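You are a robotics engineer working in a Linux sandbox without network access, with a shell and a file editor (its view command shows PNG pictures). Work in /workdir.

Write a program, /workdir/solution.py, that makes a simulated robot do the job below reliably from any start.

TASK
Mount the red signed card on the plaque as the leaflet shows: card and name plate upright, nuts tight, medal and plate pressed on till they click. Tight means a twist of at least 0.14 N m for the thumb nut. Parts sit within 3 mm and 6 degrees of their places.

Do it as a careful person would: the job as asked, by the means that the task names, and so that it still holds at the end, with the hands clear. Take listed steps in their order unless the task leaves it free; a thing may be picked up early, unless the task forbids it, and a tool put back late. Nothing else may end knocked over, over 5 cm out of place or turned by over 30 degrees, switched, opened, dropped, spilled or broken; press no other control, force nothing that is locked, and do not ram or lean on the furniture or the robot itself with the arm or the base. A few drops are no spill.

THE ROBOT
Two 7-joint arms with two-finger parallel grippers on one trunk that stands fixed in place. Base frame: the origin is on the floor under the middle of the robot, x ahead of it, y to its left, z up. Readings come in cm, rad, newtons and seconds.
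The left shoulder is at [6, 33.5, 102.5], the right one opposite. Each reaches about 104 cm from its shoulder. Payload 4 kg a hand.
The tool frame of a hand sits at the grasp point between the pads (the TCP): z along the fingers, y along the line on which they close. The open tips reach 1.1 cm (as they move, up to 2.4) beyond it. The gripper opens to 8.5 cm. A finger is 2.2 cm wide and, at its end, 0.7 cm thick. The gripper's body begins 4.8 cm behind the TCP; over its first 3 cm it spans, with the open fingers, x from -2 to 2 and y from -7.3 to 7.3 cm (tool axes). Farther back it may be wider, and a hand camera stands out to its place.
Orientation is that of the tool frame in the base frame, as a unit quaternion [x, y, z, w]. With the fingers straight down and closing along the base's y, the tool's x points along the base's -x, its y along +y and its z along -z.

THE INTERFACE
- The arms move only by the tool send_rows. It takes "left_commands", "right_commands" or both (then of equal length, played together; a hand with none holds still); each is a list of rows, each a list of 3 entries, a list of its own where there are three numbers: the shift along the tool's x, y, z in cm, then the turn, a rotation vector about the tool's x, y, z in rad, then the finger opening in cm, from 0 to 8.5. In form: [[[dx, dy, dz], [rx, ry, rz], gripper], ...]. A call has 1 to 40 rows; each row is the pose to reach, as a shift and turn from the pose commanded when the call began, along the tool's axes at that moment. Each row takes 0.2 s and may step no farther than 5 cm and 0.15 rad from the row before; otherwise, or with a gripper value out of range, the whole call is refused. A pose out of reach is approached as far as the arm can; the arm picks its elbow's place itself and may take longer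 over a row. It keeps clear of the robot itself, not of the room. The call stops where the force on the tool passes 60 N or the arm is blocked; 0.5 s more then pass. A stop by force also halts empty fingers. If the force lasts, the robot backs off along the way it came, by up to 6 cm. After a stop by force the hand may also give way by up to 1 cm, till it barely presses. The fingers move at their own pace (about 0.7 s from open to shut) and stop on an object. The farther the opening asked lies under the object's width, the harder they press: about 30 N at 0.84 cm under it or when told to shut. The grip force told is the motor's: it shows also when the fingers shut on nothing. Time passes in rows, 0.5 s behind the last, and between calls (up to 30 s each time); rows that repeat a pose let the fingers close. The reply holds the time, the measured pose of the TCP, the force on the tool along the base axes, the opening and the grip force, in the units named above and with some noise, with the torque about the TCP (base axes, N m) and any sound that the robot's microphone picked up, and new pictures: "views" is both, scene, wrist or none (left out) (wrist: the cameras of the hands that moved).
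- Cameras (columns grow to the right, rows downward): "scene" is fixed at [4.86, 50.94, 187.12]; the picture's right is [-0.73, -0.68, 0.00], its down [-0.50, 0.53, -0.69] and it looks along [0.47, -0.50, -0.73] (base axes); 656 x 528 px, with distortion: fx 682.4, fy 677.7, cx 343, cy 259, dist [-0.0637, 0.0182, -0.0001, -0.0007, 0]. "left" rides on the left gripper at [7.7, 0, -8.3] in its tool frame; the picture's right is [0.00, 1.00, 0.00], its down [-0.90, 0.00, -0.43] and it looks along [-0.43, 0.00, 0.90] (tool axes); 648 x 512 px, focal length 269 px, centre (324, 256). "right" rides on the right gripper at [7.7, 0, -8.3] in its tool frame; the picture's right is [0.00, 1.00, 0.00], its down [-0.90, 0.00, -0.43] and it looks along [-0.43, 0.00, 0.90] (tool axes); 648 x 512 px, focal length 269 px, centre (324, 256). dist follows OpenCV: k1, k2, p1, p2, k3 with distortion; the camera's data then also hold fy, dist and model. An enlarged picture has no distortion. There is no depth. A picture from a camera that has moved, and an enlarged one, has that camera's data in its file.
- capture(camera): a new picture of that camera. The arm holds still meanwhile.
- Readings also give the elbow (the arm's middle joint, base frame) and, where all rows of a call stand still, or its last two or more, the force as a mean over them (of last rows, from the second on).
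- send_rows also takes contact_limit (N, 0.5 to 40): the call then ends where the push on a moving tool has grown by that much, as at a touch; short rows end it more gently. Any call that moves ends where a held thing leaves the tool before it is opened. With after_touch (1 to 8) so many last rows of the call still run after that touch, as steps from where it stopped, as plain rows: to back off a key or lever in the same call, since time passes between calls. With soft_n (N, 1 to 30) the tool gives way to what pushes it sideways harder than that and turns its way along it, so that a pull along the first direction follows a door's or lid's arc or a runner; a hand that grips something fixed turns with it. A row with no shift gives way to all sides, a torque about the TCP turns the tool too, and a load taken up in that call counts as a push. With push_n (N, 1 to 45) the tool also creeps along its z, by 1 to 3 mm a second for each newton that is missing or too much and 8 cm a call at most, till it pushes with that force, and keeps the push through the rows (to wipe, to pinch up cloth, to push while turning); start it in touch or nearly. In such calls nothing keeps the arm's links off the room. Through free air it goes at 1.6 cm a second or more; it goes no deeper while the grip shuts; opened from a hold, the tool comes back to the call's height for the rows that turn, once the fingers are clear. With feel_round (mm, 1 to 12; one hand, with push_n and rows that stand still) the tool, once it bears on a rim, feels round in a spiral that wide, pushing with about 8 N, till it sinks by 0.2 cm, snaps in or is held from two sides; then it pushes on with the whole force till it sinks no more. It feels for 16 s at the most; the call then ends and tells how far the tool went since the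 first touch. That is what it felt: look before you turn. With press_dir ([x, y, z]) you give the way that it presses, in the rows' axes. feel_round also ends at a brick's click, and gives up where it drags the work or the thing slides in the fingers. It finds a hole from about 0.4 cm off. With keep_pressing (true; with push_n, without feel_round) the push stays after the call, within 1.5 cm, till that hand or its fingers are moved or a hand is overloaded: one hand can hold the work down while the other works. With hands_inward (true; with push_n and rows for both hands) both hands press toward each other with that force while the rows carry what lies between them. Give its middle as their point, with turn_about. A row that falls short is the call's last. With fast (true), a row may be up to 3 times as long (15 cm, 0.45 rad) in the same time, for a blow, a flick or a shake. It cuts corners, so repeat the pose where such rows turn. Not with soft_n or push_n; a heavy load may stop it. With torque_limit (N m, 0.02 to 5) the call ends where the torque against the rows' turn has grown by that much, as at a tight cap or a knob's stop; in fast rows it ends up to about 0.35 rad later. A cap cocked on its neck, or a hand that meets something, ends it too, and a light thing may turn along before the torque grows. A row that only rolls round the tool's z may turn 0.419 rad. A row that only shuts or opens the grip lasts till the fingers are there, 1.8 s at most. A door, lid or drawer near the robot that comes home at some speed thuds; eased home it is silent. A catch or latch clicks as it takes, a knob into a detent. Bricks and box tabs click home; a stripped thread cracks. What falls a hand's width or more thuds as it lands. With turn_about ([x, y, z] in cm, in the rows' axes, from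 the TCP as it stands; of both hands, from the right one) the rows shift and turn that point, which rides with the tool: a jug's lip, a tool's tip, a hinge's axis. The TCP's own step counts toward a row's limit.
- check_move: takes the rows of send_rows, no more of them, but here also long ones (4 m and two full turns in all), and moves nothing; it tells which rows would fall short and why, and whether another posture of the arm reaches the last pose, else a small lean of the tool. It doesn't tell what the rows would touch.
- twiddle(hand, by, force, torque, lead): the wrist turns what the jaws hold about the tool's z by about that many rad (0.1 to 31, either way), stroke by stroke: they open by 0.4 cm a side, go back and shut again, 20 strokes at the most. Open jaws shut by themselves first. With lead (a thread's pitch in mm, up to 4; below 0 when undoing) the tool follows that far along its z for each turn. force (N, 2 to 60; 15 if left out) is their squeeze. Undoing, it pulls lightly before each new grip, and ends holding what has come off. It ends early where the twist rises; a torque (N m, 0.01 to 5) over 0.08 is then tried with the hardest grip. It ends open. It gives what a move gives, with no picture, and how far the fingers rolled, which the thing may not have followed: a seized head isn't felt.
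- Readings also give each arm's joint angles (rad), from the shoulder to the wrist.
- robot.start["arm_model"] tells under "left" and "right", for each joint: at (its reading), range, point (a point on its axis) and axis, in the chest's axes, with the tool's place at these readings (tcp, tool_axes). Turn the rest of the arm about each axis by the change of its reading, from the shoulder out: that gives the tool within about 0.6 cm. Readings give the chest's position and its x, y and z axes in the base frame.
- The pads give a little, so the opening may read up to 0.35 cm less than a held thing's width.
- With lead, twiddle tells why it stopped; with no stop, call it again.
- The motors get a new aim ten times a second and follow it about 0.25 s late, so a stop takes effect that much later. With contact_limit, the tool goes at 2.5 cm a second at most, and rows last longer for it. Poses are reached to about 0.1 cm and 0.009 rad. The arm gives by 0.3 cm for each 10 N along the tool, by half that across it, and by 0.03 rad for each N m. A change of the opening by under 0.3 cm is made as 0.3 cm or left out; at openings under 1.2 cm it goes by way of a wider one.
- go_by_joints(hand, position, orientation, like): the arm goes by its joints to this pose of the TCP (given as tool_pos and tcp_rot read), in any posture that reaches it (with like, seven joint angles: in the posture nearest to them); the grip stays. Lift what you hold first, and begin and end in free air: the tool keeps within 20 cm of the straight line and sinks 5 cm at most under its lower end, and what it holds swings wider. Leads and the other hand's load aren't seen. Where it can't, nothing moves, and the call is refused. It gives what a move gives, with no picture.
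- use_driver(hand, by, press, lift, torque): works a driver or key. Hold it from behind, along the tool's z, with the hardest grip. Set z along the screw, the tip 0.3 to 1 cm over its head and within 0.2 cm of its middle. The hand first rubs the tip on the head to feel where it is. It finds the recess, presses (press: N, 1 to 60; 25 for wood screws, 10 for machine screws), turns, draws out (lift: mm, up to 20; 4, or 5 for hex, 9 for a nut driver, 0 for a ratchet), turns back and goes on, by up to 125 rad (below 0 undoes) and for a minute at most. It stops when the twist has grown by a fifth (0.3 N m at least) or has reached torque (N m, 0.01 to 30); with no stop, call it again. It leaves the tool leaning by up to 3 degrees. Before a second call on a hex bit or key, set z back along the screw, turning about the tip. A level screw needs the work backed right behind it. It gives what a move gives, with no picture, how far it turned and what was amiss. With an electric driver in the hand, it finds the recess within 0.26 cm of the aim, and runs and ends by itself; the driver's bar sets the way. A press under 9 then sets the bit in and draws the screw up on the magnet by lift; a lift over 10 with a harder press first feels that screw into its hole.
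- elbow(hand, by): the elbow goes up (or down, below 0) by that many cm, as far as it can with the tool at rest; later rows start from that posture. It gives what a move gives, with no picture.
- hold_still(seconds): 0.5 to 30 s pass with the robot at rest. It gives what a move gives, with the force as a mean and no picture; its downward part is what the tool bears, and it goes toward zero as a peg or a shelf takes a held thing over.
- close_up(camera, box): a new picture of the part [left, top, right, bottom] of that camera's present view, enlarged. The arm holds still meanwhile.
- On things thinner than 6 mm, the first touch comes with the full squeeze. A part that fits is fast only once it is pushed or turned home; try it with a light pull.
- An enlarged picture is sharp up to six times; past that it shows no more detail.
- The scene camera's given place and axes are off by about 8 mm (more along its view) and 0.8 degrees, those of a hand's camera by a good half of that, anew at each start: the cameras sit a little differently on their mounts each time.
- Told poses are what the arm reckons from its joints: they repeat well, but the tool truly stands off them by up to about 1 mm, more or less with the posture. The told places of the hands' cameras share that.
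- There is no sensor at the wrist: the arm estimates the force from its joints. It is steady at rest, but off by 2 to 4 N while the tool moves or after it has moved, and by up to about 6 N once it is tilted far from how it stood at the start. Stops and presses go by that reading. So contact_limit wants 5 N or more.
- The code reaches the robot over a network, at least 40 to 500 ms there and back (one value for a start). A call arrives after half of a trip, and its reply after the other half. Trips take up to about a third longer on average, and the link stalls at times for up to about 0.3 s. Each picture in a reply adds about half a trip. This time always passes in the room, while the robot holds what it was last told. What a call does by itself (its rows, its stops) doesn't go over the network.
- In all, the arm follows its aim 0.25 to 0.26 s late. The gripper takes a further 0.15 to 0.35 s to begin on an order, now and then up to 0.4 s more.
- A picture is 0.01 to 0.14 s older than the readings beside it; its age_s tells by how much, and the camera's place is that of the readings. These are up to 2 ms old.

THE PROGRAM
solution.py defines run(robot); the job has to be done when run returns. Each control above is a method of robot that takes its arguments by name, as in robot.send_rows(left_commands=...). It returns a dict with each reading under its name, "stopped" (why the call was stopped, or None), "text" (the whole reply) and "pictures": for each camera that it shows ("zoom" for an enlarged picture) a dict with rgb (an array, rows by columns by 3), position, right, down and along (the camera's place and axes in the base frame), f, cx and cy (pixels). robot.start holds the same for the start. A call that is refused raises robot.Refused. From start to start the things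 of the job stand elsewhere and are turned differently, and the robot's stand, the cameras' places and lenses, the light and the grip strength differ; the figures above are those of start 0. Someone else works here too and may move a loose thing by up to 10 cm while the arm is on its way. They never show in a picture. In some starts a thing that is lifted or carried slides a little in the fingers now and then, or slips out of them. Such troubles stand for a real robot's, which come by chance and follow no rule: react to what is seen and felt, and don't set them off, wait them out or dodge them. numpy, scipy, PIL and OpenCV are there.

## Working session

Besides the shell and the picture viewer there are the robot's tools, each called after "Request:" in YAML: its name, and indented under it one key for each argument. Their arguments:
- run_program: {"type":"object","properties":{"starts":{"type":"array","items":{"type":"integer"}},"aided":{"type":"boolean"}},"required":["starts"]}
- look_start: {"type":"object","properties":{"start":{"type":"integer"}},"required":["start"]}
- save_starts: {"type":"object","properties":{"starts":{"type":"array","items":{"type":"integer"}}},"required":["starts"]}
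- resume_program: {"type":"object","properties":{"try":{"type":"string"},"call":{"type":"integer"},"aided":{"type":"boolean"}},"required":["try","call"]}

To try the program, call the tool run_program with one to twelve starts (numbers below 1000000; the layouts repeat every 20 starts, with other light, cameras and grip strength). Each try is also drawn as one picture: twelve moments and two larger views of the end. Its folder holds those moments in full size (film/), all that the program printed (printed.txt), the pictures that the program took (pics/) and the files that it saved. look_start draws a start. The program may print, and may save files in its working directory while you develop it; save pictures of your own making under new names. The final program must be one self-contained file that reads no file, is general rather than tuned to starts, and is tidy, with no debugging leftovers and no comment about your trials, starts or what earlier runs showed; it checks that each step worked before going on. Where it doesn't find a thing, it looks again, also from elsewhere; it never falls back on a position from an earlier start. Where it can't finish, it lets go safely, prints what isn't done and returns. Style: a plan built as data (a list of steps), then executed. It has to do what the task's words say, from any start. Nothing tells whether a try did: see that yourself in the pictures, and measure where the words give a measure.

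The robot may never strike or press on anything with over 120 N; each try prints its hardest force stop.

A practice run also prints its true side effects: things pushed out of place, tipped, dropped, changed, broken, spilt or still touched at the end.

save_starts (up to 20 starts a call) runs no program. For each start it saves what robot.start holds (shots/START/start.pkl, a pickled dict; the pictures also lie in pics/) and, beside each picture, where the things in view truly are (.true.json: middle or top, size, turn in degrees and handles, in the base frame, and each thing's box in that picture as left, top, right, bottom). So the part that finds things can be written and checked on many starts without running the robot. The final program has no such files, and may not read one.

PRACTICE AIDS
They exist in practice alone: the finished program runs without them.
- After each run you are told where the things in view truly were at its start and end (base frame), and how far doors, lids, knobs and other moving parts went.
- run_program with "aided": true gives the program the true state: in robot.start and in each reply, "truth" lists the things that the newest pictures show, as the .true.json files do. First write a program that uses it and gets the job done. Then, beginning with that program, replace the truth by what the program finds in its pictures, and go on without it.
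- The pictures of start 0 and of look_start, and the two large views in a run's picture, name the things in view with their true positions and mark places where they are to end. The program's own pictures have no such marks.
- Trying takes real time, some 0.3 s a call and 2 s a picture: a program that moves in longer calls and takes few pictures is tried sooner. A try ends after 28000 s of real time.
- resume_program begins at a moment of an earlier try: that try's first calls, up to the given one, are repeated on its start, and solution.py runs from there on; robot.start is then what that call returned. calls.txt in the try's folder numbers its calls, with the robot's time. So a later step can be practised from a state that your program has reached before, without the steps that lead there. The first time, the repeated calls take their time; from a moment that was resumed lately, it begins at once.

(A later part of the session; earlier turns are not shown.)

```bash
cd /workdir && cat src/50_find.py src/60_bench.py
```

```text
# ---------------------------------------------------------------------------------------------
# Finding things in pictures
# ---------------------------------------------------------------------------------------------

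def ramp(values, none, full):
    return np.clip((values - none) / (full - none), 0, 1)


def look_of(image, valid, scale):
    """Per pixel: how much it has of each colour, and the doubled direction of its edges."""
    image = image.astype(np.float32) / 255
    hue, purity, light = cv2.split(cv2.cvtColor(cv2.GaussianBlur(image, (0, 0), 0.6), cv2.COLOR_RGB2HSV))
    hue = (hue + 60) % 360 - 60
    plain = ramp(purity, 0.32, 0.2)
    grey = image.mean(2)
    around = cv2.morphologyEx(grey, cv2.MORPH_OPEN, np.ones((2 * int(0.3 * scale) + 3,) * 2, np.uint8))
    layers = {
        "yellow": ramp(hue, 30, 50) * ramp(hue, 64, 56) * ramp(purity, 0.15, 0.35) * ramp(light, 0.2, 0.35),
        "wood": ramp(hue, 24, 29) * ramp(hue, 62, 52) * ramp(purity, 0.2, 0.3) * ramp(light, 0.12, 0.22),
        "walnut": ramp(hue, 0, 8) * ramp(hue, 33, 28) * ramp(purity, 0.1, 0.25) * ramp(light, 0.62, 0.5),
        "red": ramp(abs(hue), 27, 19) * ramp(purity, 0.35, 0.55),
        "green": ramp(abs(hue - 130), 50, 35) * ramp(purity, 0.12, 0.3) * ramp(light, 0.08, 0.16),
        "blue": ramp(abs(hue - 215), 30, 20) * ramp(purity, 0.3, 0.5),
        "black": ramp(light, 0.38, 0.28) * ramp(purity, 0.55, 0.35),
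        "grey": plain,
        "white": plain * ramp(light, 0.5, 0.7),
        "line": plain * ramp((grey - around) / (around + 0.15), 0.03, 0.15),
    }
    logs = np.log(image + 0.1)
    slopes = cv2.Sobel(logs, -1, 1, 0) + 1j * cv2.Sobel(logs, -1, 0, 1)
    edges = (slopes ** 2).sum(2) / ((abs(slopes) ** 2).sum(2) + 0.3)
    layers["cos"], layers["sin"] = edges.real, edges.imag
    valid = cv2.erode(valid.astype(np.uint8), np.ones((3, 3), np.uint8))
    return {name: (layer * valid).astype(np.float32) for name, layer in layers.items()}


@lru_cache(maxsize=None)
def stencils(kind, detail):
    """A scale (pixels to the cm), and for each heading of the thing the weights on each layer."""
    shape = kind.shape
    scale = np.clip(detail / shape.radius, 2.0, detail / 3.5)
    half = int((1.1 * shape.radius + 1.8) * scale)
    chosen, across, _ = shape.edges(np.array([0.01, 0.01, 500.0]))
    level = abs(shape.tangents[chosen, 2]) < 0.5
    points, across = shape.points[chosen[level], :2], across[level, 0] + 1j * across[level, 1]
    span = 2 * np.pi / kind.alike
    count = max(1, round(span * shape.radius * scale / 2.5))
    result = []
    for angle in np.arange(count) * span / count:
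        to_pixels = scale * turn(z=angle)[:2, :2].T
        columns, rows = np.round(points @ to_pixels + half).astype(int).T
        edges = np.zeros((2 * half + 1,) * 2, complex)
        np.add.at(edges, (rows, columns), (across * np.exp(1j * angle)) ** 2 / len(points))
        layers = {"cos": edges.real, "sin": edges.imag}
        for colour, outline, hole, weight in kind.paint:
            area = np.zeros(edges.shape)
            for polygon, value in ((outline, 1), (hole, 0)):
                if polygon is not None:
                    cv2.fillPoly(area, [np.round(16 * (polygon @ to_pixels + half)).astype(np.int32)], value, shift=4)
            layers[colour] = layers.get(colour, 0) + weight * area / area.sum()
        result.append((angle, {name: layer.astype(np.float32) for name, layer in layers.items()}))
    return scale, result


def sweep(kind, view, middle, extent, count=1):
    """The likeliest level poses of a thing within `extent` (x, y) of a point, at its height."""
    scale, headings = stencils(kind, 36 if max(extent) < 8 or kind is cover else 20)
    plane, border = shift(*middle), len(headings[0][1]["cos"]) // 2
    size = tuple(2 * (int(length * scale) + border) + 1 for length in extent)
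    fine = int(np.ceil(7 / scale))
    layers = look_of(*view.flatten(plane, (size[0] * fine, size[1] * fine), scale * fine), scale * fine)
    layers = {name: cv2.resize(layers[name], size, interpolation=cv2.INTER_AREA) for name in headings[0][1]}
    best = angles = None
    for angle, weights in headings:
        cues = {name: cv2.matchTemplate(layers[name], stencil, cv2.TM_CCORR) for name, stencil in weights.items()}
        cues["cos"] += cues.pop("sin")
        scores = np.prod([np.maximum(cue, 0) + 0.03 for cue in cues.values()], 0) ** (1 / len(cues))
        if best is None:
            best, angles = scores, np.full(scores.shape, angle)
        angles[scores > best] = angle
        best = np.maximum(best, scores)
    found = []
    for _ in range(count):
        row, column = np.unravel_index(best.argmax(), best.shape)
        position = on_plane(plane, size, scale, [column + border, row + border])
        found.append(Fit(shift(*position) @ turn(z=angles[row, column]), float(best[row, column])))
        cv2.circle(best, (int(column), int(row)), int(1.3 * kind.shape.radius * scale), -9.0, -1)
    return found


def lettering(pose, views):
    """How much print the plate shows where the ends of its long upper line belong."""
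    patches = [cv2.remap(view.smooth, view.project(apply(pose, points))[None].astype(np.float32), None,
                         cv2.INTER_LINEAR).sum(2) for view in views for points in LONG_LINE_ENDS]
    return sum(patch.std() / (patch.mean() + 30) for patch in patches)


def best_fits(shape, poses, views, reaches, count, play=FREE):
    return sorted((fit(shape, pose, views, reaches, play) for pose in poses), key=lambda found: -found.score)[:count]


def measure_at(kind, views, near, taken):
    """The best fit of a thing that lies at about a point's height in any of its ways, and its colours' match."""
    shape, colour, poses = kind.shape, 0.0, []
    reach = np.clip(0.08 * shape.radius, 0.35, 0.6)
    for view in views:
        sightings = (sighting for sighting in sweep(kind, view, near, (3.0, 3.0), 1 + len(taken))
                     if all(off_line(view.eye, sighting.pose[:3, 3], point) > 1.3 for point in taken))
        for sighting in islice(sightings, 1):
            colour = max(colour, sighting.score)
            guesses = [sighting.pose @ turn(z=end) @ lie
                       for end in ((0.0,) if kind.alike > 1 else (0.0, np.pi)) for lie in (np.eye(4), *kind.lies)]
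            for found in best_fits(shape, guesses, [view], (reach, 0.7 * reach, 0.4 * reach, 0.1), 3):
                sight = unit(found.pose[:3, 3] - view.eye)
                poses += [shift(*sight * depth) @ found.pose for depth in (-1.6, -0.8, 0.0, 0.8, 1.6)]
    poses = [found.pose @ turn(z=twist) for found in best_fits(shape, poses, views, (reach, 0.6 * reach, 0.12), 4)
             for twist in ((-0.17, 0.0, 0.17) if kind is nut else (0.0,))]
    fits = (found for found in best_fits(shape, poses, views, FINE, len(poses))
            if all(np.linalg.norm(found.pose[:3, 3] - point) > 1.3 for point in taken)
            and all(view.holds(view.project(found.pose[:3, 3])) for view in views))
    return next(fits, Fit(shift(*near), 0.0)), colour


def measure(kind, views, near, taken=()):
    """Fit a thing that lies near a point, or above or below it; also tell how well its colours match.

    taken: the middles of other things like it, which are to be passed over
    """
    results = []
    for place in near + np.outer((0.0, 2.2, -2.2), UP):
        results.append(measure_at(kind, views, place, taken))
        found = results[-1][0]
        if found.score > kind.sure and abs(found.pose[2, 3] - place[2]) > 1.0:
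            results.append(measure_at(kind, views, found.pose[:3, 3], taken))
        best = max((found for found, _ in results), key=lambda found: found.score)
        if best.score > 1.45 * kind.sure:
            break
    if kind is plate and lettering(best.pose @ turn(z=np.pi), views) > lettering(best.pose, views):
        best = fit(kind.shape, best.pose @ turn(z=np.pi), views, FINE)
    return best, max(colour for _, colour in results)


def calibration(kind, views, near):
    """The change of the camera's mount that makes all views show the thing in one place."""
    near = measure(kind, views[1:2], near)[0].pose[:3, 3]
    poses = [sweep(kind, view, near, (3.0, 3.0))[0].pose for view in views]
    poses = [fit(kind.shape, pose, [view], (0.4, 0.3, 0.2, 0.12), LEVEL).pose for pose, view in zip(poses, views)]
    for index, pose in enumerate(poses):
        poses[index] = pose @ turn(z=np.pi * round(wrap(heading(poses[0]) - heading(pose)) / np.pi))
    anchor, change = poses[0], np.zeros(12)
    for reach in (0.12, 0.08, 0.05):
        sights = []
        for pose, view in zip(poses, views):
            pose = fit(kind.shape, pose, [view], (reach, reach)).pose
            points, across, offsets, clarity = find_edges(kind.shape, pose, view, reach)
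            local = inverse(view.camera)
            normals = across @ local[:3, :3].T
            heights = np.sum(normals * apply(local @ pose, points), 1) + offsets
            sights.append((local, points, normals, heights, clarity / (1 + (2 * offsets / reach) ** 2)))

        def misses(x):
            pose, mount = anchor @ nudge(x[6:]), inverse(nudge(x[:6]))
            return np.concatenate([weights * (np.sum(normals * apply(mount @ local @ pose, points), 1) - heights)
                                   for local, points, normals, heights, weights in sights])

        change = least_squares(misses, change, loss="soft_l1", f_scale=0.01, x_scale=[1, 1, 1, 0.05, 0.05, 0.05] * 2).x
        pose, correction = anchor @ nudge(change[6:]), nudge(change[:6])
        poses = [view.camera @ inverse(view.camera @ correction) @ pose for view in views]
    return correction, min(fit(kind.shape, pose, [view], (0.08,), FIXED).score for pose, view in zip(poses, views))


# ---------------------------------------------------------------------------------------------
# What is on the table, and how the hands get about in it
# ---------------------------------------------------------------------------------------------

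@dataclass(eq=False)
class Thing:
    """A thing where it was last seen.

    seen_by, views: the arm that measured it there, and its pictures
    seat: once it is mounted, its pose on the plaque
    """
    kind: Kind
    pose: np.ndarray
    seen_by: Arm = None
    views: list = field(default_factory=list)
    seat: np.ndarray = None

    @property
    def middle(self):
        return apply(self.pose, [0, 0, self.kind.shape.low[2] / 2])

    def outline(self, margin):
        return apply(self.pose, self.kind.shape.box(margin))


class Bench:
    """The table's height, the things on it, and the bounds that the hands keep within."""

    def __init__(self):
        self.table, self.things = -np.inf, []
        self.back, self.right = np.inf, -np.inf

    def all(self, kind):
        return [thing for thing in self.things if thing.kind is kind]

    @property
    def plaque(self):
        return self.all(plaque)[0]

    def parts(self, skip=None):
        """Shape and pose of each part that may hide something."""
        return [(thing.kind.shape, thing.pose) for thing in self.things if thing.kind.grips and thing is not skip]

    def move_plaque(self, pose):
        self.plaque.pose = pose
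        for thing in self.things:
            if thing.seat is not None:
                thing.pose = pose @ thing.seat

    def keep_off_walls(self, shoulder):
        """The light tent and the wall stand beyond the things: go no farther than the hand's size past them."""
        places = np.array([thing.pose[:3, 3] for thing in self.things])
        self.back, self.right = places[:, 0].max() + 12.0, min(places[:, 1].min(), shoulder[1] - 3.0) - 12.0

    def gaps(self, points, skip=()):
        """How far each point stays from the table, the bounds and the things."""
        gaps = np.min([points[:, 2] - self.table, self.back - points[:, 0], points[:, 1] - self.right], 0)
        for thing in self.things:
            if thing not in skip:
                shape, box = thing.kind.shape, thing.outline(2.5)
                near = np.flatnonzero(points[:, 2] < box[:, 2].max())
                local = apply(inverse(thing.pose), points[near])
                inside = np.all((local > shape.low - 2.5) & (local < shape.high + 2.5), 1)
                if inside.any():
                    gaps[near[inside]] = np.minimum(gaps[near[inside]], shape.distance(local[inside]))
        return np.minimum(gaps, 2.5)

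    def surface(self, points, skip=()):
        """The height of what lies uppermost at the place of each point."""
        floor, heights = at_height(points[:, :2], self.table), np.zeros(len(points))
        for thing in self.things:
            if thing not in skip:
                local = inverse(thing.pose)
                rays = np.tile(-local[:3, 2], (len(points), 1))
                heights = np.maximum(heights, -Shape.meets(apply(local, floor), rays, thing.kind.shape.faces))
        return self.table + heights

    def resting(self, thing, pose):
        """About how a thing lies when let down from a pose: a broad one tips onto what bears it."""
        shape = thing.kind.shape
        slope, pose = (0.7, shift(*pose[:3, 3]) @ turn(z=heading(pose))) if thing.kind.is_broad else (0.0, pose)
        points = apply(pose, shape.filling())
        lacks = self.surface(points, (thing,)) - points[:, 2]
        levers = np.c_[np.ones(len(points)), points[:, :2] - pose[:2, 3]]
        lift, along_x, along_y = linprog([1, 0, 0], -levers, -lacks, bounds=[(None, None), *[(-slope, slope)] * 2]).x
        return placed(swing(UP, unit([-along_x, -along_y, 1])) @ pose, pose[:3, 3] + lift * UP)

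    def bears(self, thing, pose):
        """Whether a thing can lie at a pose: not sunk in the table, nor high over it with nothing near."""
        points = apply(pose, thing.kind.shape.filling())
        return -0.6 < points[:, 2].min() - self.table < RAIL_HEIGHT + 1.6 or abs(self.gaps(points, (thing,)).min()) < 0.6

    def spread(self):
        """The least and the greatest x and y of the plaque and the rests."""
        points = np.vstack([thing.outline(0.0) for kind in (plaque, frame_rest, card_rest) for thing in self.all(kind)])
        return points.min(0)[:2], points.max(0)[:2]

    def is_amid(self, point):
        """Whether a point lies well within the part of the table that the plaque and the rests take up."""
        low, high = self.spread()
        return np.all((point[:2] > low + 1.5) & (point[:2] < high - 1.5))

    def is_around(self, point):
        """Whether a point lies in the part of the table where things may be."""
        low, high = self.spread()
        aside = 22.0 if self.all(frame_rest) and self.all(card_rest) else 45.0
        return np.all((point[:2] > low - (12.0, aside)) & (point[:2] < high + (22.0, aside)))

    def room(self, tool, opening, skip=(), load=None):
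        """Room to spare around a hand and its load (points in the tool frame); below 0 it is too tight."""
        points, margins = hand_points(round(opening, 1))
        room = np.min(self.gaps(apply(tool, points), skip) - margins)
        return room if load is None else min(room, self.gaps(apply(tool, load), skip).min())

    def route(self, arm, goal, opening):
        """A clear path between two poses in free air: straight, or as low as may be over the things."""
        skip, load, points = (), None, hand_points(round(opening, 1))[0]
        if arm.holding:
            skip, load = (arm.holding,), apply(arm.held, arm.holding.kind.shape.box(0.0, 7))
            points = np.vstack([points, load])

        def raised(pose, height, back):
            lift = self.table + height - apply(pose, points)[:, 2].min()
            return arm.within_reach(shift(-back, 0, max(lift, 0.0)) @ pose, 2.0)

        def end_first(stops):
            """The same route with a broad load turned along it, so that it would bridge the gaps if it fell."""
            loads = [stop @ arm.held for stop in stops[1:3]]
            course = np.arctan2(*(loads[1] - loads[0])[1::-1, 3])
            options = [[arm.within_reach(shift(*pose[:3, 3]) @ turn(z=course + side - heading(pose))
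                                         @ shift(*-pose[:3, 3]) @ stop, 2.0) for pose, stop in zip(loads, stops[1:3])]
                       for side in (-np.pi / 2, np.pi / 2)]
            rolls = [np.array([arm.posture(pose)[2] for pose in (stops[0], *turned, goal)]) for turned in options]
            efforts = [abs(np.diff(roll)).sum() + 100 * (abs(roll).max() > WRIST_ROLL_LIMIT) for roll in rolls]
            return [stops[0], *options[np.argmin(efforts)], *stops[3:]] if min(efforts) < 100 else stops

        routes = [[goal]] + [[raised(arm.pose, height, 0), raised(arm.pose, height, back),
                              raised(goal, height, back), raised(goal, height, 0), goal]
                             for heights in ((3.4, 4.5, 5.7, 6.6), (10.0, 14.0), (28.0,))
                             for back in (0, 4, 8, 14) for height in heights]
        if arm.holding and arm.holding.kind.is_broad and apart(arm.pose @ arm.held, goal @ arm.held)[0] > 6.0:
            routes = [*map(end_first, routes[1:5]), *routes]
        wanted = min(0.8, *(self.room(end, opening, skip, load) - 0.1 for end in (arm.pose, goal)))
        spare = min(1.0, *(arm.posture(end)[0] - 0.2 for end in (arm.pose, goal)))
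        for stops in routes:
            legs = [(a, b) for a, b in zip([arm.pose] + stops, stops) if not np.allclose(a, b, atol=0.01)]
            probes = [pose for leg in legs for pose in arm.line(*leg, step=1.0)]
            if all(arm.posture(pose)[0] > spare and self.room(pose, opening, skip, load) > wanted for pose in probes):
                step = 3.0 if arm.holding else 4.5
                return [pose for a, b in legs for pose in arm.line(a, b, step) + [b]] or [goal]
        raise Setback("there is no clear way for the hand")

    def vantage(self, arm, target, height, aside):
        """A tool pose in free air from which the camera looks down on a point."""
        outward = np.arctan2(*(target - arm.shoulder)[1::-1])
        tool = pointing_down(target, outward) @ turn(y=0.35)
        eye = apply(shift(*target) @ turn(z=outward), [0.0, aside, height])
        tool = arm.within_reach(placed(tool, eye - tool[:3, :3] @ arm.mount[:3, 3]))
        for _ in range(20):
            if self.room(tool, MAX_OPENING) > 1.0:
                break
            tool = arm.within_reach(shift(-0.4, 0.2, 0.5) @ tool)
        return tool


class Motion:
    """Takes the hands about in free air; one works over the table while the other waits aside."""

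    def __init__(self, robot, bench):
        self.bench = bench
        self.arms = [Arm(robot, name) for name in ("left", "right")]

    def nearest(self, point):
        return min(self.arms, key=lambda arm: np.linalg.norm(point - arm.shoulder))

    @staticmethod
    def waiting_place(arm):
        return pointing_down(arm.shoulder + WAITING_PLACE, 0.0)

    def get_ready(self):
        """Bring both hands in front of their shoulders, elbows up and wrists unwound."""
        for arm in self.arms:
            home = self.waiting_place(arm)
            if abs(arm.position[1]) > abs(home[1, 3]) + 2.5:
                inside = [min(arm.position[0], 33.0), home[1, 3], max(arm.position[2], home[2, 3])]
                arm.move(arm.rolled_to(placed(arm.pose, inside), np.clip(arm.roll, -2.8, 2.8)))
            try:
                arm.unwind(home)
            except Setback:
                arm.move(home)
            if np.linalg.norm(arm.position - home[:3, 3]) > 1.0:
                raise Setback(f"the {arm.name} hand did not get to its waiting place")

    def park(self, arm):
        """Take a hand to its waiting place, and undo there what its arm has wound up."""
        home = self.waiting_place(arm)
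        try:
            if np.linalg.norm(arm.position - home[:3, 3]) > 1.0:
                self.travel(arm, home, arm.grip)
        except Setback:
            if not arm.is_wound:
                raise
            arm.move(arm.within_reach(placed(arm.pose, [*arm.position[:2], home[2, 3]])))
        if arm.is_wound:
            dbg('UNWIND', arm.name, arm.joints)  #DBG
            arm.unwind(home)

    def go(self, arm, goal, opening=MAX_OPENING):
        for other in self.arms:
            if other is not arm:
                self.park(other)
        if arm.is_wound and not arm.holding:
            self.park(arm)
        self.travel(arm, goal, arm.grip if arm.holding else opening)

    def travel(self, arm, goal, opening):
        for _ in range(2):
            if not arm.follow(self.bench.route(arm, goal, opening), opening):
                arm.rest()
                raise Setback(f"the {arm.holding.kind.name} has slipped out of the fingers"
                              if arm.holding and not arm.grips() else f"the {arm.name} hand was stopped on its way")
            arm.raise_elbow()
            if np.all(np.less(apart(arm.measured, goal), (0.6, 0.05))):
                return
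            dbg('SHORT', arm.name, goal, arm.pose, arm.joints, arm.posture(goal))  #DBG
        arm.failures.append(goal)
        raise Setback(f"the {arm.name} hand fell short of its goal")
```

```bash
cd /workdir && cat src/70_eyes.py src/80_grasps.py
```

```text
# ---------------------------------------------------------------------------------------------
# Looking
# ---------------------------------------------------------------------------------------------

# Places of a hand's camera for looking over the table, from its shoulder: ahead, inward, up.
STATIONS = (((32, 0, 38), (32, 22, 38)), ((40, -2, 36), (40, 15, 36), (25, 12, 36)))
# Poses for calibrating a camera: the wrist's roll, then the tool's shift (x, y) and turn (x, y).
CALIBRATION_POSES = ((-2.1, 0, 0, 0, 0), (0, 0, 0, 0, 0), (0, -3, 0, 0, 0.4),
                     (0, -3, -5, 0.3, 0.15), (0, -3, 5, -0.3, 0.15), (2.1, 0, 0, 0, 0))
LEAST_COLOUR = 0.27


class Eyes:
    """Finds things with the hands' cameras and keeps the bench's record of them true."""

    def __init__(self, bench, motion):
        self.bench, self.motion = bench, motion
        self.overview = []

    def look_over(self, stations):
        self.overview = []
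        for arm in self.motion.arms:
            for ahead, inward, up in stations:
                eye = arm.shoulder + [ahead, -arm.side * inward, up]
                tool = pointing_down(eye, 0.0) @ turn(y=0.44)
                self.motion.go(arm, placed(tool, eye - tool[:3, :3] @ arm.mount[:3, 3]))
                self.overview.append(arm.look(eye + corners((-15, 34), (-26, 26), (-46,))))
        dpic('overview', self.overview)  #DBG

    def overviews(self):
        """The overview at hand, if any, and then new ones from other places."""
        new = STATIONS[::-1] if self.overview else STATIONS
        if self.overview:
            yield self.overview
        for stations in new:
            self.look_over(stations)
            yield self.overview

    def is_free(self, point, view, sought):
        """Whether what shows at a point is neither a drawing on the leaflet nor another known thing."""
        for thing in self.bench.things:
            if thing.kind is leaflet:
                local = apply(inverse(thing.pose), [view.eye, point])
                if LEAFLET.depth(local[0], local[1:])[0] < 0:
                    return False
            elif thing is not sought and (thing.kind is sought.kind or thing.kind.shape.radius < 4):
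                if off_line(view.eye, point, thing.middle) < thing.kind.shape.radius + 0.3:
                    return False
        return True

    def sightings(self, sought, count):
        """Where the overview shows something like the thing sought, the likeliest place first."""
        kind, found, distinct = sought.kind, [], []
        for view in self.overview:
            middle = [view.eye[0] + 10, view.eye[1], self.bench.table + kind.height]
            found += [sighting for sighting in sweep(kind, view, middle, (26, 28), 3 * count)
                      if self.bench.is_around(sighting.pose[:3, 3])
                      and self.is_free(sighting.pose[:3, 3], view, sought)]
        for sighting in sorted(found, key=lambda sighting: -sighting.score):
            if sighting.score > 0.15 and all(np.linalg.norm((sighting.pose - other.pose)[:3, 3]) > 2.0
                                             for other in distinct):
                distinct.append(sighting)
        return distinct[:count]

    def find_table(self):
        """The plaque's rough pose, which gives the table's height."""
        for views in self.overviews():
            inner = sorted(views, key=lambda view: abs(view.eye[1]))[:2]
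            guesses = sorted((sweep(plaque, view, view.eye + [10, 0, -drop], (26, 28))[0]
                              for view in inner for drop in range(32, 62, 3)), key=lambda sighting: -sighting.score)
            found = max((fit(PLAQUE, guess.pose @ turn(z=quarter * np.pi / 2), views, (1.5, 1.0, 0.8, 0.8), LEVEL)
                         for guess in guesses[:8] for quarter in range(4)), key=lambda found: found.score)
            dbg('table', guesses[0].score, found.score, found.pose)  #DBG
            if guesses[0].score > 0.35 and found.score > 0.45:
                self.bench.table = found.pose[2, 3] - plaque.height
                self.bench.things = [Thing(plaque, found.pose)]
                return
        raise Setback("the plaque is not to be seen")

    def find_fixture(self, kind):
        """The leaflet or a rest: these are only to be kept clear of, so the overview will do."""
        self.bench.things = [thing for thing in self.bench.things if thing.kind is not kind]
        probe, lean = (leaflet_foot, turn(x=LEAFLET_SLOPE)) if kind is leaflet else (kind, np.eye(4))
        for views in self.overviews():
            fits = [(sighting.score, fit(kind.shape, sighting.pose @ lean, views, (1.2, 0.9, 0.6, 0.6), SLIDING))
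                    for sighting in self.sightings(Thing(probe, np.eye(4)), 4)]
            dbg('fixture', kind.name, *[_f(c) + '/' + _f(f.score) + _f(f.pose) for c, f in fits[:3]])  #DBG
            fits = [(colour * found.score ** 2, found.pose) for colour, found in fits if found.score > kind.sure]
            if fits:
                self.bench.things.append(Thing(kind, max(fits, key=lambda pair: pair[0])[1]))
                return
        raise Setback(f"the {kind.name} is not to be seen")

    def calibrate(self, arm):
        """Find how the camera truly sits on the hand, from views all round a flat thing with sharp edges."""
        for _ in self.overviews():
            targets = [(rank, np.linalg.norm(sighting.pose[:3, 3] - arm.shoulder), kind, sighting.pose[:3, 3])
                       for kind in (cover, card)
                       for rank, sighting in enumerate(self.sightings(Thing(kind, np.eye(4)), 2))]
            for _, distance, kind, point in sorted(targets, key=lambda target: target[:2]):
                if distance > 75:
                    continue
                above, views = arm.within_reach(pointing_down(point + 12 * UP, 0.0), 5.0), []
                for roll, x, y, about_x, about_y in CALIBRATION_POSES:
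                    tool = arm.rolled_to(above, roll) @ shift(x, y) @ turn(about_x, about_y)
                    self.motion.go(arm, arm.within_reach(tool))
                    views.append(arm.look(point + at_height(disc(kind.shape.radius + 2.5), 0)))
                correction, score = calibration(kind, views, point)
                dbg('calibrate', arm.name, kind.name, point, score, correction[:3, 3], np.degrees(rotvec(correction)))  #DBG
                if score > kind.sure and np.linalg.norm(correction[:3, 3]) < 2.5:
                    arm.mount = arm.mount @ correction
                    return
                dpic('calfail', views)  #DBG
        raise Setback(f"the {arm.name} camera could not be calibrated")

    def close_views(self, arm, kind, point):
        """Two enlarged views down on a point, one from either side."""
        radius, views = kind.shape.radius, []
        height = 16.0 + 0.65 * radius
        tools = [self.bench.vantage(arm, point, height, side * 0.28 * height) for side in (-1, 1)]
        for tool in sorted(tools, key=lambda tool: np.linalg.norm(tool[:3, 3] - arm.position)):
            self.motion.go(arm, tool)
            views.append(arm.look(point + at_height(disc(radius + 2.0), 0)))
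        return views

    def inspect(self, thing, point, arm=None):
        """Look closely at a place; if the thing lies there or close by, take down its pose."""
        kind = thing.kind
        taken = [other.middle for other in self.bench.all(kind)
                 if other is not thing and np.linalg.norm((other.middle - point)[:2]) < 8.0]
        for _ in range(2):
            looker = arm or self.motion.nearest(point)
            views = self.close_views(looker, kind, point)
            found, colour = measure(kind, views, point, taken)
            above = apply(found.pose, kind.shape.hull)[:, 2].min() - self.bench.table
            dbg('inspect', looker.name, kind.name, point, '->', found.pose, 'fit', found.score, 'colour', colour, 'above', above)  #DBG
            dpic('inspect ' + kind.name, views, (kind.name, found.pose))  #DBG
            if found.score < 0.6 * kind.sure or colour < LEAST_COLOUR or not -3.0 < above < 6.0:
                return False
            if np.linalg.norm((found.pose[:3, 3] - point)[:2]) < 2.0:
                break
            point = found.pose[:3, 3]
        if found.score < kind.sure or (kind.grips and not self.bench.bears(thing, found.pose)):
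            return False
        thing.pose, thing.seen_by, thing.views = found.pose, looker, views
        return True

    def search(self, thing):
        """Look all over the table for a thing, and then closely at each place that may be it."""
        for _ in self.overviews():
            for sighting in self.sightings(thing, 4):
                dbg('sighting', thing.kind.name, sighting.score, sighting.pose)  #DBG
                if self.inspect(thing, sighting.pose[:3, 3]):
                    return thing
        raise Setback(f"the {thing.kind.name} is not to be seen")

    def locate(self, thing, arm=None):
        """Measure a thing afresh; search for it if it is no longer where it was."""
        if not self.inspect(thing, thing.middle + 0.4 * UP, arm):
            self.overview = []
            self.search(thing)

    def locate_plaque(self, arm):
        """Measure the plaque with this arm's camera; what is mounted on it goes along."""
        board = self.bench.plaque
        for _ in range(3):
            views = self.close_views(arm, plaque, board.pose[:3, 3])
            found = fit(PLAQUE, board.pose, views, (0.3, 0.2, *FINE), LEVEL, hidden_by=self.bench.parts())
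            dbg('plaque', arm.name, found.pose, found.score)  #DBG
            if board.views and found.score > plaque.sure:
                self.bench.move_plaque(found.pose)
                board.seen_by, board.views = arm, views
                return
            self.locate(board, arm)
            self.bench.move_plaque(board.pose)
        raise Setback("the plaque could not be measured")

    def confirm(self, arm, thing, play=FREE, hidden_by=()):
        """One more look at a thing, from where the hand is: refine its pose, or tell that it has moved."""
        shape, view = thing.kind.shape, arm.look(thing.outline(0.6))
        found = fit(shape, thing.pose, thing.views + [view], FINE, play, hidden_by=hidden_by)
        score = fit(shape, found.pose, [view], (0.1, 0.08), FIXED, hidden_by=hidden_by).score
        dbg('confirm', thing.kind.name, (found.pose - thing.pose)[:3, 3], np.degrees(rotvec(inverse(thing.pose) @ found.pose)), 'joint', found.score, 'own', score)  #DBG
        dpic('confirm ' + thing.kind.name, thing.views + [view], (thing.kind.name, found.pose))  #DBG
        if score < 0.7 * thing.kind.sure:
            thing.seen_by = None
            raise Setback(f"the {thing.kind.name} is not where it was")
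        return found.pose

    def check_hold(self, arm):
        """Measure how the thing sits between the fingers; tell whether it could be made out."""
        kind = arm.holding.kind
        view = arm.look(apply(arm.pose @ arm.held, kind.shape.box(0.7)))
        if not arm.grips():
            raise Setback(f"the {kind.name} has slipped out of the fingers")
        tool, pad = view.tool, shift(z=tip_reach(arm.opening) - 0.3)
        firm = fit(kind.shape, tool @ arm.held, [view], FINE, HELD_FIRMLY, tool)
        slides = [tool @ pad @ shift(x, 0, z) @ turn(y=angle) @ inverse(pad) @ arm.held
                  for x, z, angle in product((-0.5, 0, 0.5), (0, 0.4), (-0.2, 0, 0.2))]
        loose = max((fit(kind.shape, pose, [view], (0.35, 0.25, *FINE), HELD_LOOSELY, tool) for pose in slides),
                    key=lambda found: found.score)
        found = firm if firm.score > 0.78 * loose.score else loose
        dbg('hold', kind.name, 'FIRM' if found is firm else 'SLID', *[_f(f.score) + _f((inverse(tool) @ f.pose - arm.held)[:3, 3]) + _f(np.degrees(rotvec(inverse(tool) @ f.pose @ inverse(arm.held)))[1]) for f in (firm, loose)])  #DBG
        dpic('hold ' + kind.name, [view], (kind.name, found.pose))  #DBG
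        if found.score > 0.75 * kind.sure:
            arm.held = inverse(tool) @ found.pose
        return found.score > 0.75 * kind.sure


# ---------------------------------------------------------------------------------------------
# Choosing how to take a thing, and where to bring it first if it cannot go on at once
# ---------------------------------------------------------------------------------------------

SLACK, LEAST_SLACK = 0.9, 0.5    # how much wider than a thing the fingers come and go
APPROACH = 2.4                   # the last stretch to a thing, along the fingers
DROP = 0.16                      # from how high over its seat a part may be let go
GIVE = 0.15                      # how far the fingertips may be pushed back by what a thing lies on
STEEPEST = 1.2                   # how far the hand may lean
TOPPLE = 0.85                    # the slope at which a thing held by its faces is stood down, to topple flat


@dataclass(eq=False)
class Transfer:
    """One way to take a thing (`held` is its pose in the tool frame) and the pose to bring it to.

    With no width, the shut fingertips press on top of it.
    """
    arm: Arm
    held: np.ndarray
    width: float
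    goal: np.ndarray = None
    final: bool = False


@lru_cache(maxsize=None)
def holds(kind):
    """Every way the pads can hold a thing: how poor each is, the thing's pose in the tool frame, its width."""
    result = []
    for grip, end in product(kind.grips, (-np.pi / 2, np.pi / 2)):
        depth, pitches = grip.waist + grip.bite, np.arange(-grip.pitches, min(grip.pitches + 1, 24)) * np.pi / 24
        for pitch, offset, along, less in product(pitches, np.unique(np.linspace(-grip.span, grip.span, 7)),
                                                  (0.0, -0.6, 0.6), (0.0, 0.1, 0.2, 0.4)):
            if depth - less > 0.12:
                tool = (grip.frame @ turn(z=end) @ turn(x=np.pi) @ shift(offset) @ turn(y=pitch)
                        @ shift(along, 0, grip.bite - less - tip_reach(grip.width)))
                result.append((grip.cost + 0.25 * abs(offset) + 0.3 * abs(along) + less / depth, inverse(tool), grip.width))
    return tuple(map(np.array, zip(*result)))


def cheapest_first(options, *surcharges):
    """Yield (cost, item) in the order of the cost plus the item's surcharges, worked out only as needed."""
    heap = [(cost, index, 0, item) for index, (cost, item) in enumerate(options)]
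    heapq.heapify(heap)
    while heap:
        cost, index, paid, item = heapq.heappop(heap)
        if paid == len(surcharges):
            yield cost, item
        elif (extra := surcharges[paid](item)) < np.inf:
            heapq.heappush(heap, (cost + extra, index, paid + 1, item))


def cheapest(options, *surcharges):
    return next(cheapest_first(options, *surcharges), (np.inf, None))


def lean(tool):
    """Angle between the fingers and straight down."""
    return np.arccos(np.clip(-tool[..., 2, 2], -1, 1))


def stretch(way, pose):
    """How awkward it is for the arm to hold a thing at this pose; infinite if out of reach."""
    tool = pose @ inverse(way.held)
    postures = [way.arm.posture(stop) for stop in (tool, tool @ shift(z=-1.0))]
    spare, bends, rolls = min(posture[0] for posture in postures), *np.abs(postures).T[1:]
    failures = sum(np.linalg.norm((failure - tool)[:2, 3]) < 2.5 and apart(failure, tool)[1] < 0.3
                   for failure in way.arm.failures)
    if (spare < 0.1 or bends.min() < 0.35 or bends.max() > 2.0 or rolls.max() > WRIST_ROLL_LIMIT
            or failures > 1 or way.arm.is_hemmed_in(tool)):
        return np.inf
    return (2.0 * failures + 0.1 * max(0.0, 6.0 - spare) + 0.8 * max(0.0, 2.0 - spare) + 0.4 * max(0.0, rolls.max() - 2.0)
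            + 0.01 * rolls.max() + 0.003 * np.linalg.norm(tool[:3, 3] - way.arm.shoulder))


class Planner:
    """Weighs the ways of taking a thing by the arms' reach and the room around the hand."""

    def __init__(self, bench, arms):
        self.bench, self.arms = bench, arms

    def tightness(self, thing, way, pose, give=GIVE):
        """How cramped the hand is when it holds the thing at this pose; infinite if it does not fit in."""
        def room(back, slack):
            return self.bench.room(tool @ shift(z=-back), way.width + slack, (thing,))

        tool = pose @ inverse(way.held)
        stages = ((give, 0.0), (give, LEAST_SLACK), (1.2, LEAST_SLACK), (APPROACH, LEAST_SLACK))
        if any(room(*stage) < -0.02 for stage in stages):
            return np.inf
        return (2.0 * max(0.0, -room(0.0, 0.0))
                + 3.0 * max(0.0, 0.25 - min(room(back, SLACK) for back in (0.3, 1.2, APPROACH))))

    def opening_round(self, thing, tool, width):
        """How wide the fingers may open round a thing."""
        roomy = all(self.bench.room(tool @ shift(z=-back), width + SLACK, (thing,)) > 0 for back in (0.3, 1.2, APPROACH))
        return min(MAX_OPENING, width + (SLACK if roomy else LEAST_SLACK))

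    def ways(self, thing, pose, slant=np.pi, offset=np.inf):
        """(cost, Transfer) for each hold that does not lean the hand too far with the thing at this pose.

        slant, offset: how askew and how far off the middle the thing may sit between the fingers
        """
        costs, helds, widths = holds(thing.kind)
        tools = pose[:3, :3] @ helds[:, :3, :3].transpose(0, 2, 1)
        usable = (lean(tools) < STEEPEST) & (lean(helds) <= slant) & (abs(helds[:, 0, 3]) <= offset)
        return [(cost + 0.1 * (arm is not thing.seen_by), Transfer(arm, held, width)) for arm in self.arms
                for cost, held, width in zip(*(values[usable] for values in (costs + 0.7 * lean(tools), helds, widths)))]

    def best_pick(self, thing, pose, ways):
        return cheapest(ways, lambda way: stretch(way, pose), lambda way: self.tightness(thing, way, pose))

    def onto_seat(self, thing, pose, seat):
        """The cost and the best way of taking a thing from a pose straight to its seat, if there is one."""
        kind = thing.kind
        goals = [seat @ turn(z=index * 2 * np.pi / kind.alike) for index in range(kind.alike)]
        ways = self.ways(thing, pose, 0.01, 0.01) if kind is nut else self.ways(thing, pose, 0.7, 2.6)
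        at_start = lru_cache(maxsize=None)(lambda way: self.tightness(thing, way, pose))
        cost, move = cheapest([(cost + 1.5 * lean(way.held), (way, goal)) for cost, way in ways for goal in goals],
                              lambda move: stretch(move[0], pose) + stretch(*move), lambda move: at_start(move[0]),
                              lambda move: self.tightness(thing, move[0], shift(z=DROP) @ move[1], 0.0))
        return cost, move and replace(move[0], goal=move[1], final=True)

    def spots(self, thing, rails):
        """Places where a thing can be laid: on the rests, and a broad one on their rails or beside the studs."""
        spots = [self.bench.plaque.pose @ shift(5.2)] if thing.kind.is_broad else []
        for kind, places in ((frame_rest, FRAME_RAILS), (card_rest, CARD_RAILS)):
            for rest in self.bench.all(kind):
                spots += [rest.pose @ shift(x, y) for x, y in product((-6.5, -3, 0, 3, 6.5), (-6, -3.2))]
                spots += [rest.pose @ shift(x, y, RAIL_HEIGHT) for x, y in places if rails]
        return spots

    @staticmethod
    def releases(kind, way, sideways):
        """Poses in which a thing so held may be let go: (cost, that pose, the pose it then comes to lie in)."""
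        line, side = way.held[1, :3], np.sign(way.held[2, 0])
        if abs(line[2]) > 0.5:
            hinge = shift(side * kind.shape.high[0])
            return [(0.0, hinge @ turn(y=side * TOPPLE) @ inverse(hinge), np.eye(4))]
        square = turn(z=-np.arctan2(line[1], line[0]))
        if sideways:
            return [(0.0, turn(x=tip) @ square, turn(x=tip) @ square) for tip in (np.pi / 2, -np.pi / 2)]
        return [(abs(tip), turn(x=tip) @ square, square) for tip in ((0.0, 0.25, -0.25) if kind is nut else (0.0,))]

    def lay_downs(self, thing, ways, sideways=False):
        """Ways to lay a thing down, each with another pose that it comes to lie in."""
        shape, options, used = thing.kind.shape, [], set()
        places = {rails: [(0.01 * np.linalg.norm(spot[:3, 3] - thing.middle) - 0.3 * (spot[2, 3] - self.bench.table),
                           spot @ turn(z=angle)) for spot in self.spots(thing, rails) for angle in np.arange(12) * np.pi / 6]
                  for rails in (False, True)}
        for cost, way in ways:
            for extra, *poses in self.releases(thing.kind, way, sideways):
                released, lying = (shift(z=-apply(pose, shape.hull)[:, 2].min()) @ pose for pose in poses)
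                tool, (points, margins) = released @ inverse(way.held), hand_points(round(way.width, 1))
                fall = max(0.0, np.max(margins - apply(tool, points)[:, 2]))
                if lean(tool) < STEEPEST and fall < 0.45:
                    options += [(cost + extra + lean(tool) + 2.0 * fall + far, (way, place, shift(z=fall) @ released, lying))
                                for far, place in places[thing.kind.is_broad and tilt(released) < 0.1]]

        def key(pose):
            return (*np.round(pose[:2, 3] / 2), *np.round(pose[:2, 2 if sideways else 0], 1))

        def crowded(move):
            _, place, _, lying = move
            if key(place @ lying) in used:
                return np.inf
            under = self.bench.surface(apply(place @ lying, shape.filling() * (1 + 0.5 / shape.radius)), (thing,))
            return 0.0 if under.max() < place[2, 3] + 0.1 else np.inf

        for _, (way, place, released, lying) in cheapest_first(
                options, lambda move: stretch(move[0], move[1] @ move[2]), crowded,
                lambda move: self.tightness(thing, move[0], move[1] @ move[2], 0.0)):
            if key(place @ lying) not in used:
                used.add(key(place @ lying))
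                yield replace(way, goal=place @ released), place @ lying

    def picks(self, thing, pose):
        """For each arm and each slant of the thing between the fingers, the best way to take it."""
        groups = {}
        for cost, way in self.ways(thing, pose):
            slant = (way.arm, way.width, *np.round(way.held[:3, 2], 2), round(way.held[0, 3], 1))
            groups.setdefault(slant, []).append((cost, way))
        return [best for group in groups.values() if (best := self.best_pick(thing, pose, group))[1]]

    def by_way_of_a_rest(self, thing, pose, seat, sideways):
        """A first move that lays the thing where it can be taken better: face up, or a nut on its side."""
        for way, lying in islice(self.lay_downs(thing, self.picks(thing, pose), sideways), 12 if sideways else 60):
            if self.by_way_of_a_rest(thing, lying, seat, False) if sideways else self.onto_seat(thing, lying, seat)[1]:
                return way
        return None

    def pressing(self, thing, goal, top):
        """The cost and the best way of keeping the shut fingertips at a point on a thing while it goes to a pose."""
        options = []
        for arm, angle, pitch in product(self.arms, np.arange(8) * np.pi / 4, (0.0, -0.3, 0.3, -0.6, 0.6)):
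            tool = (pointing_down(top, heading(thing.pose) + angle) @ turn(y=pitch)
                    @ shift(1.1 * np.sign(pitch), 0, -tip_reach(0.0)))
            options.append((3.0 * abs(pitch) + 0.1 * abs(np.sin(2 * angle)) + 0.1 * (arm is not thing.seen_by),
                            Transfer(arm, inverse(tool) @ thing.pose, 0.0, goal)))
        return cheapest(options, lambda way: stretch(way, thing.pose) + stretch(way, goal),
                        lambda way: max(self.tightness(thing, way, between(thing.pose, goal, share))
                                        for share in np.linspace(0, 1, 5)))

    def by_dragging(self, thing):
        """A way to drag a thing that cannot be taken as it lies to where it lies flat and free.

        A broad thing that leans is pressed at its high edge, which tips it level, and drawn uphill.
        """
        def gap(pose):
            return self.bench.gaps(apply(shift(z=0.2) @ pose, shape.filling()), (thing,)).min()

        def way_to(lying):
            return self.pressing(thing, shift(*(lying - start)[:2, 3]) @ thing.pose, top)

        shape, start, uphill = thing.kind.shape, thing.pose, np.zeros(2)
        top = np.r_[thing.middle[:2], apply(start, shape.hull)[:, 2].max()]
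        if thing.kind.is_broad and tilt(start) > 0.1:
            slope, uphill = start[2, :2], -unit(start[:2, 2])
            top = apply(start, [*slope / np.max(abs(slope) / (shape.high[:2] - 0.2)), 0])
            start = shift(*top) @ swing(start[:3, 2], UP) @ shift(*-top) @ start
        options, wanted = [], min(0.0, gap(start) - 0.05)
        for course in unit(disc(1.0, sides=16)):
            for length in np.arange(1, 17) / 2:
                moved = shift(*length * course) @ start
                if gap(moved) < wanted or not self.bench.is_amid(moved[:3, 3]) or course @ uphill < 0.5 * uphill @ uphill:
                    break
                if length % 1 == 0:
                    lying = self.bench.resting(thing, moved)
                    options.append((0.12 * abs(length - 3) + 6.0 * tilt(lying), lying))
        _, lying = cheapest(options, lambda lying: way_to(lying)[0],
                            lambda lying: min(2.0, self.best_pick(thing, lying, self.ways(thing, lying, 0.01))[0]))
        return None if lying is None else way_to(lying)[1]

    def next_transfer(self, thing, seat):
        way = (self.onto_seat(thing, thing.pose, seat)[1] or self.by_way_of_a_rest(thing, thing.pose, seat, False)
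               or thing.kind is nut and self.by_way_of_a_rest(thing, thing.pose, seat, True) or self.by_dragging(thing))
        if not way:
            thing.seen_by = None
            for arm in self.arms:
                arm.failures.clear()
            raise Setback(f"there is no way to take the {thing.kind.name} as it lies")
        return way
```

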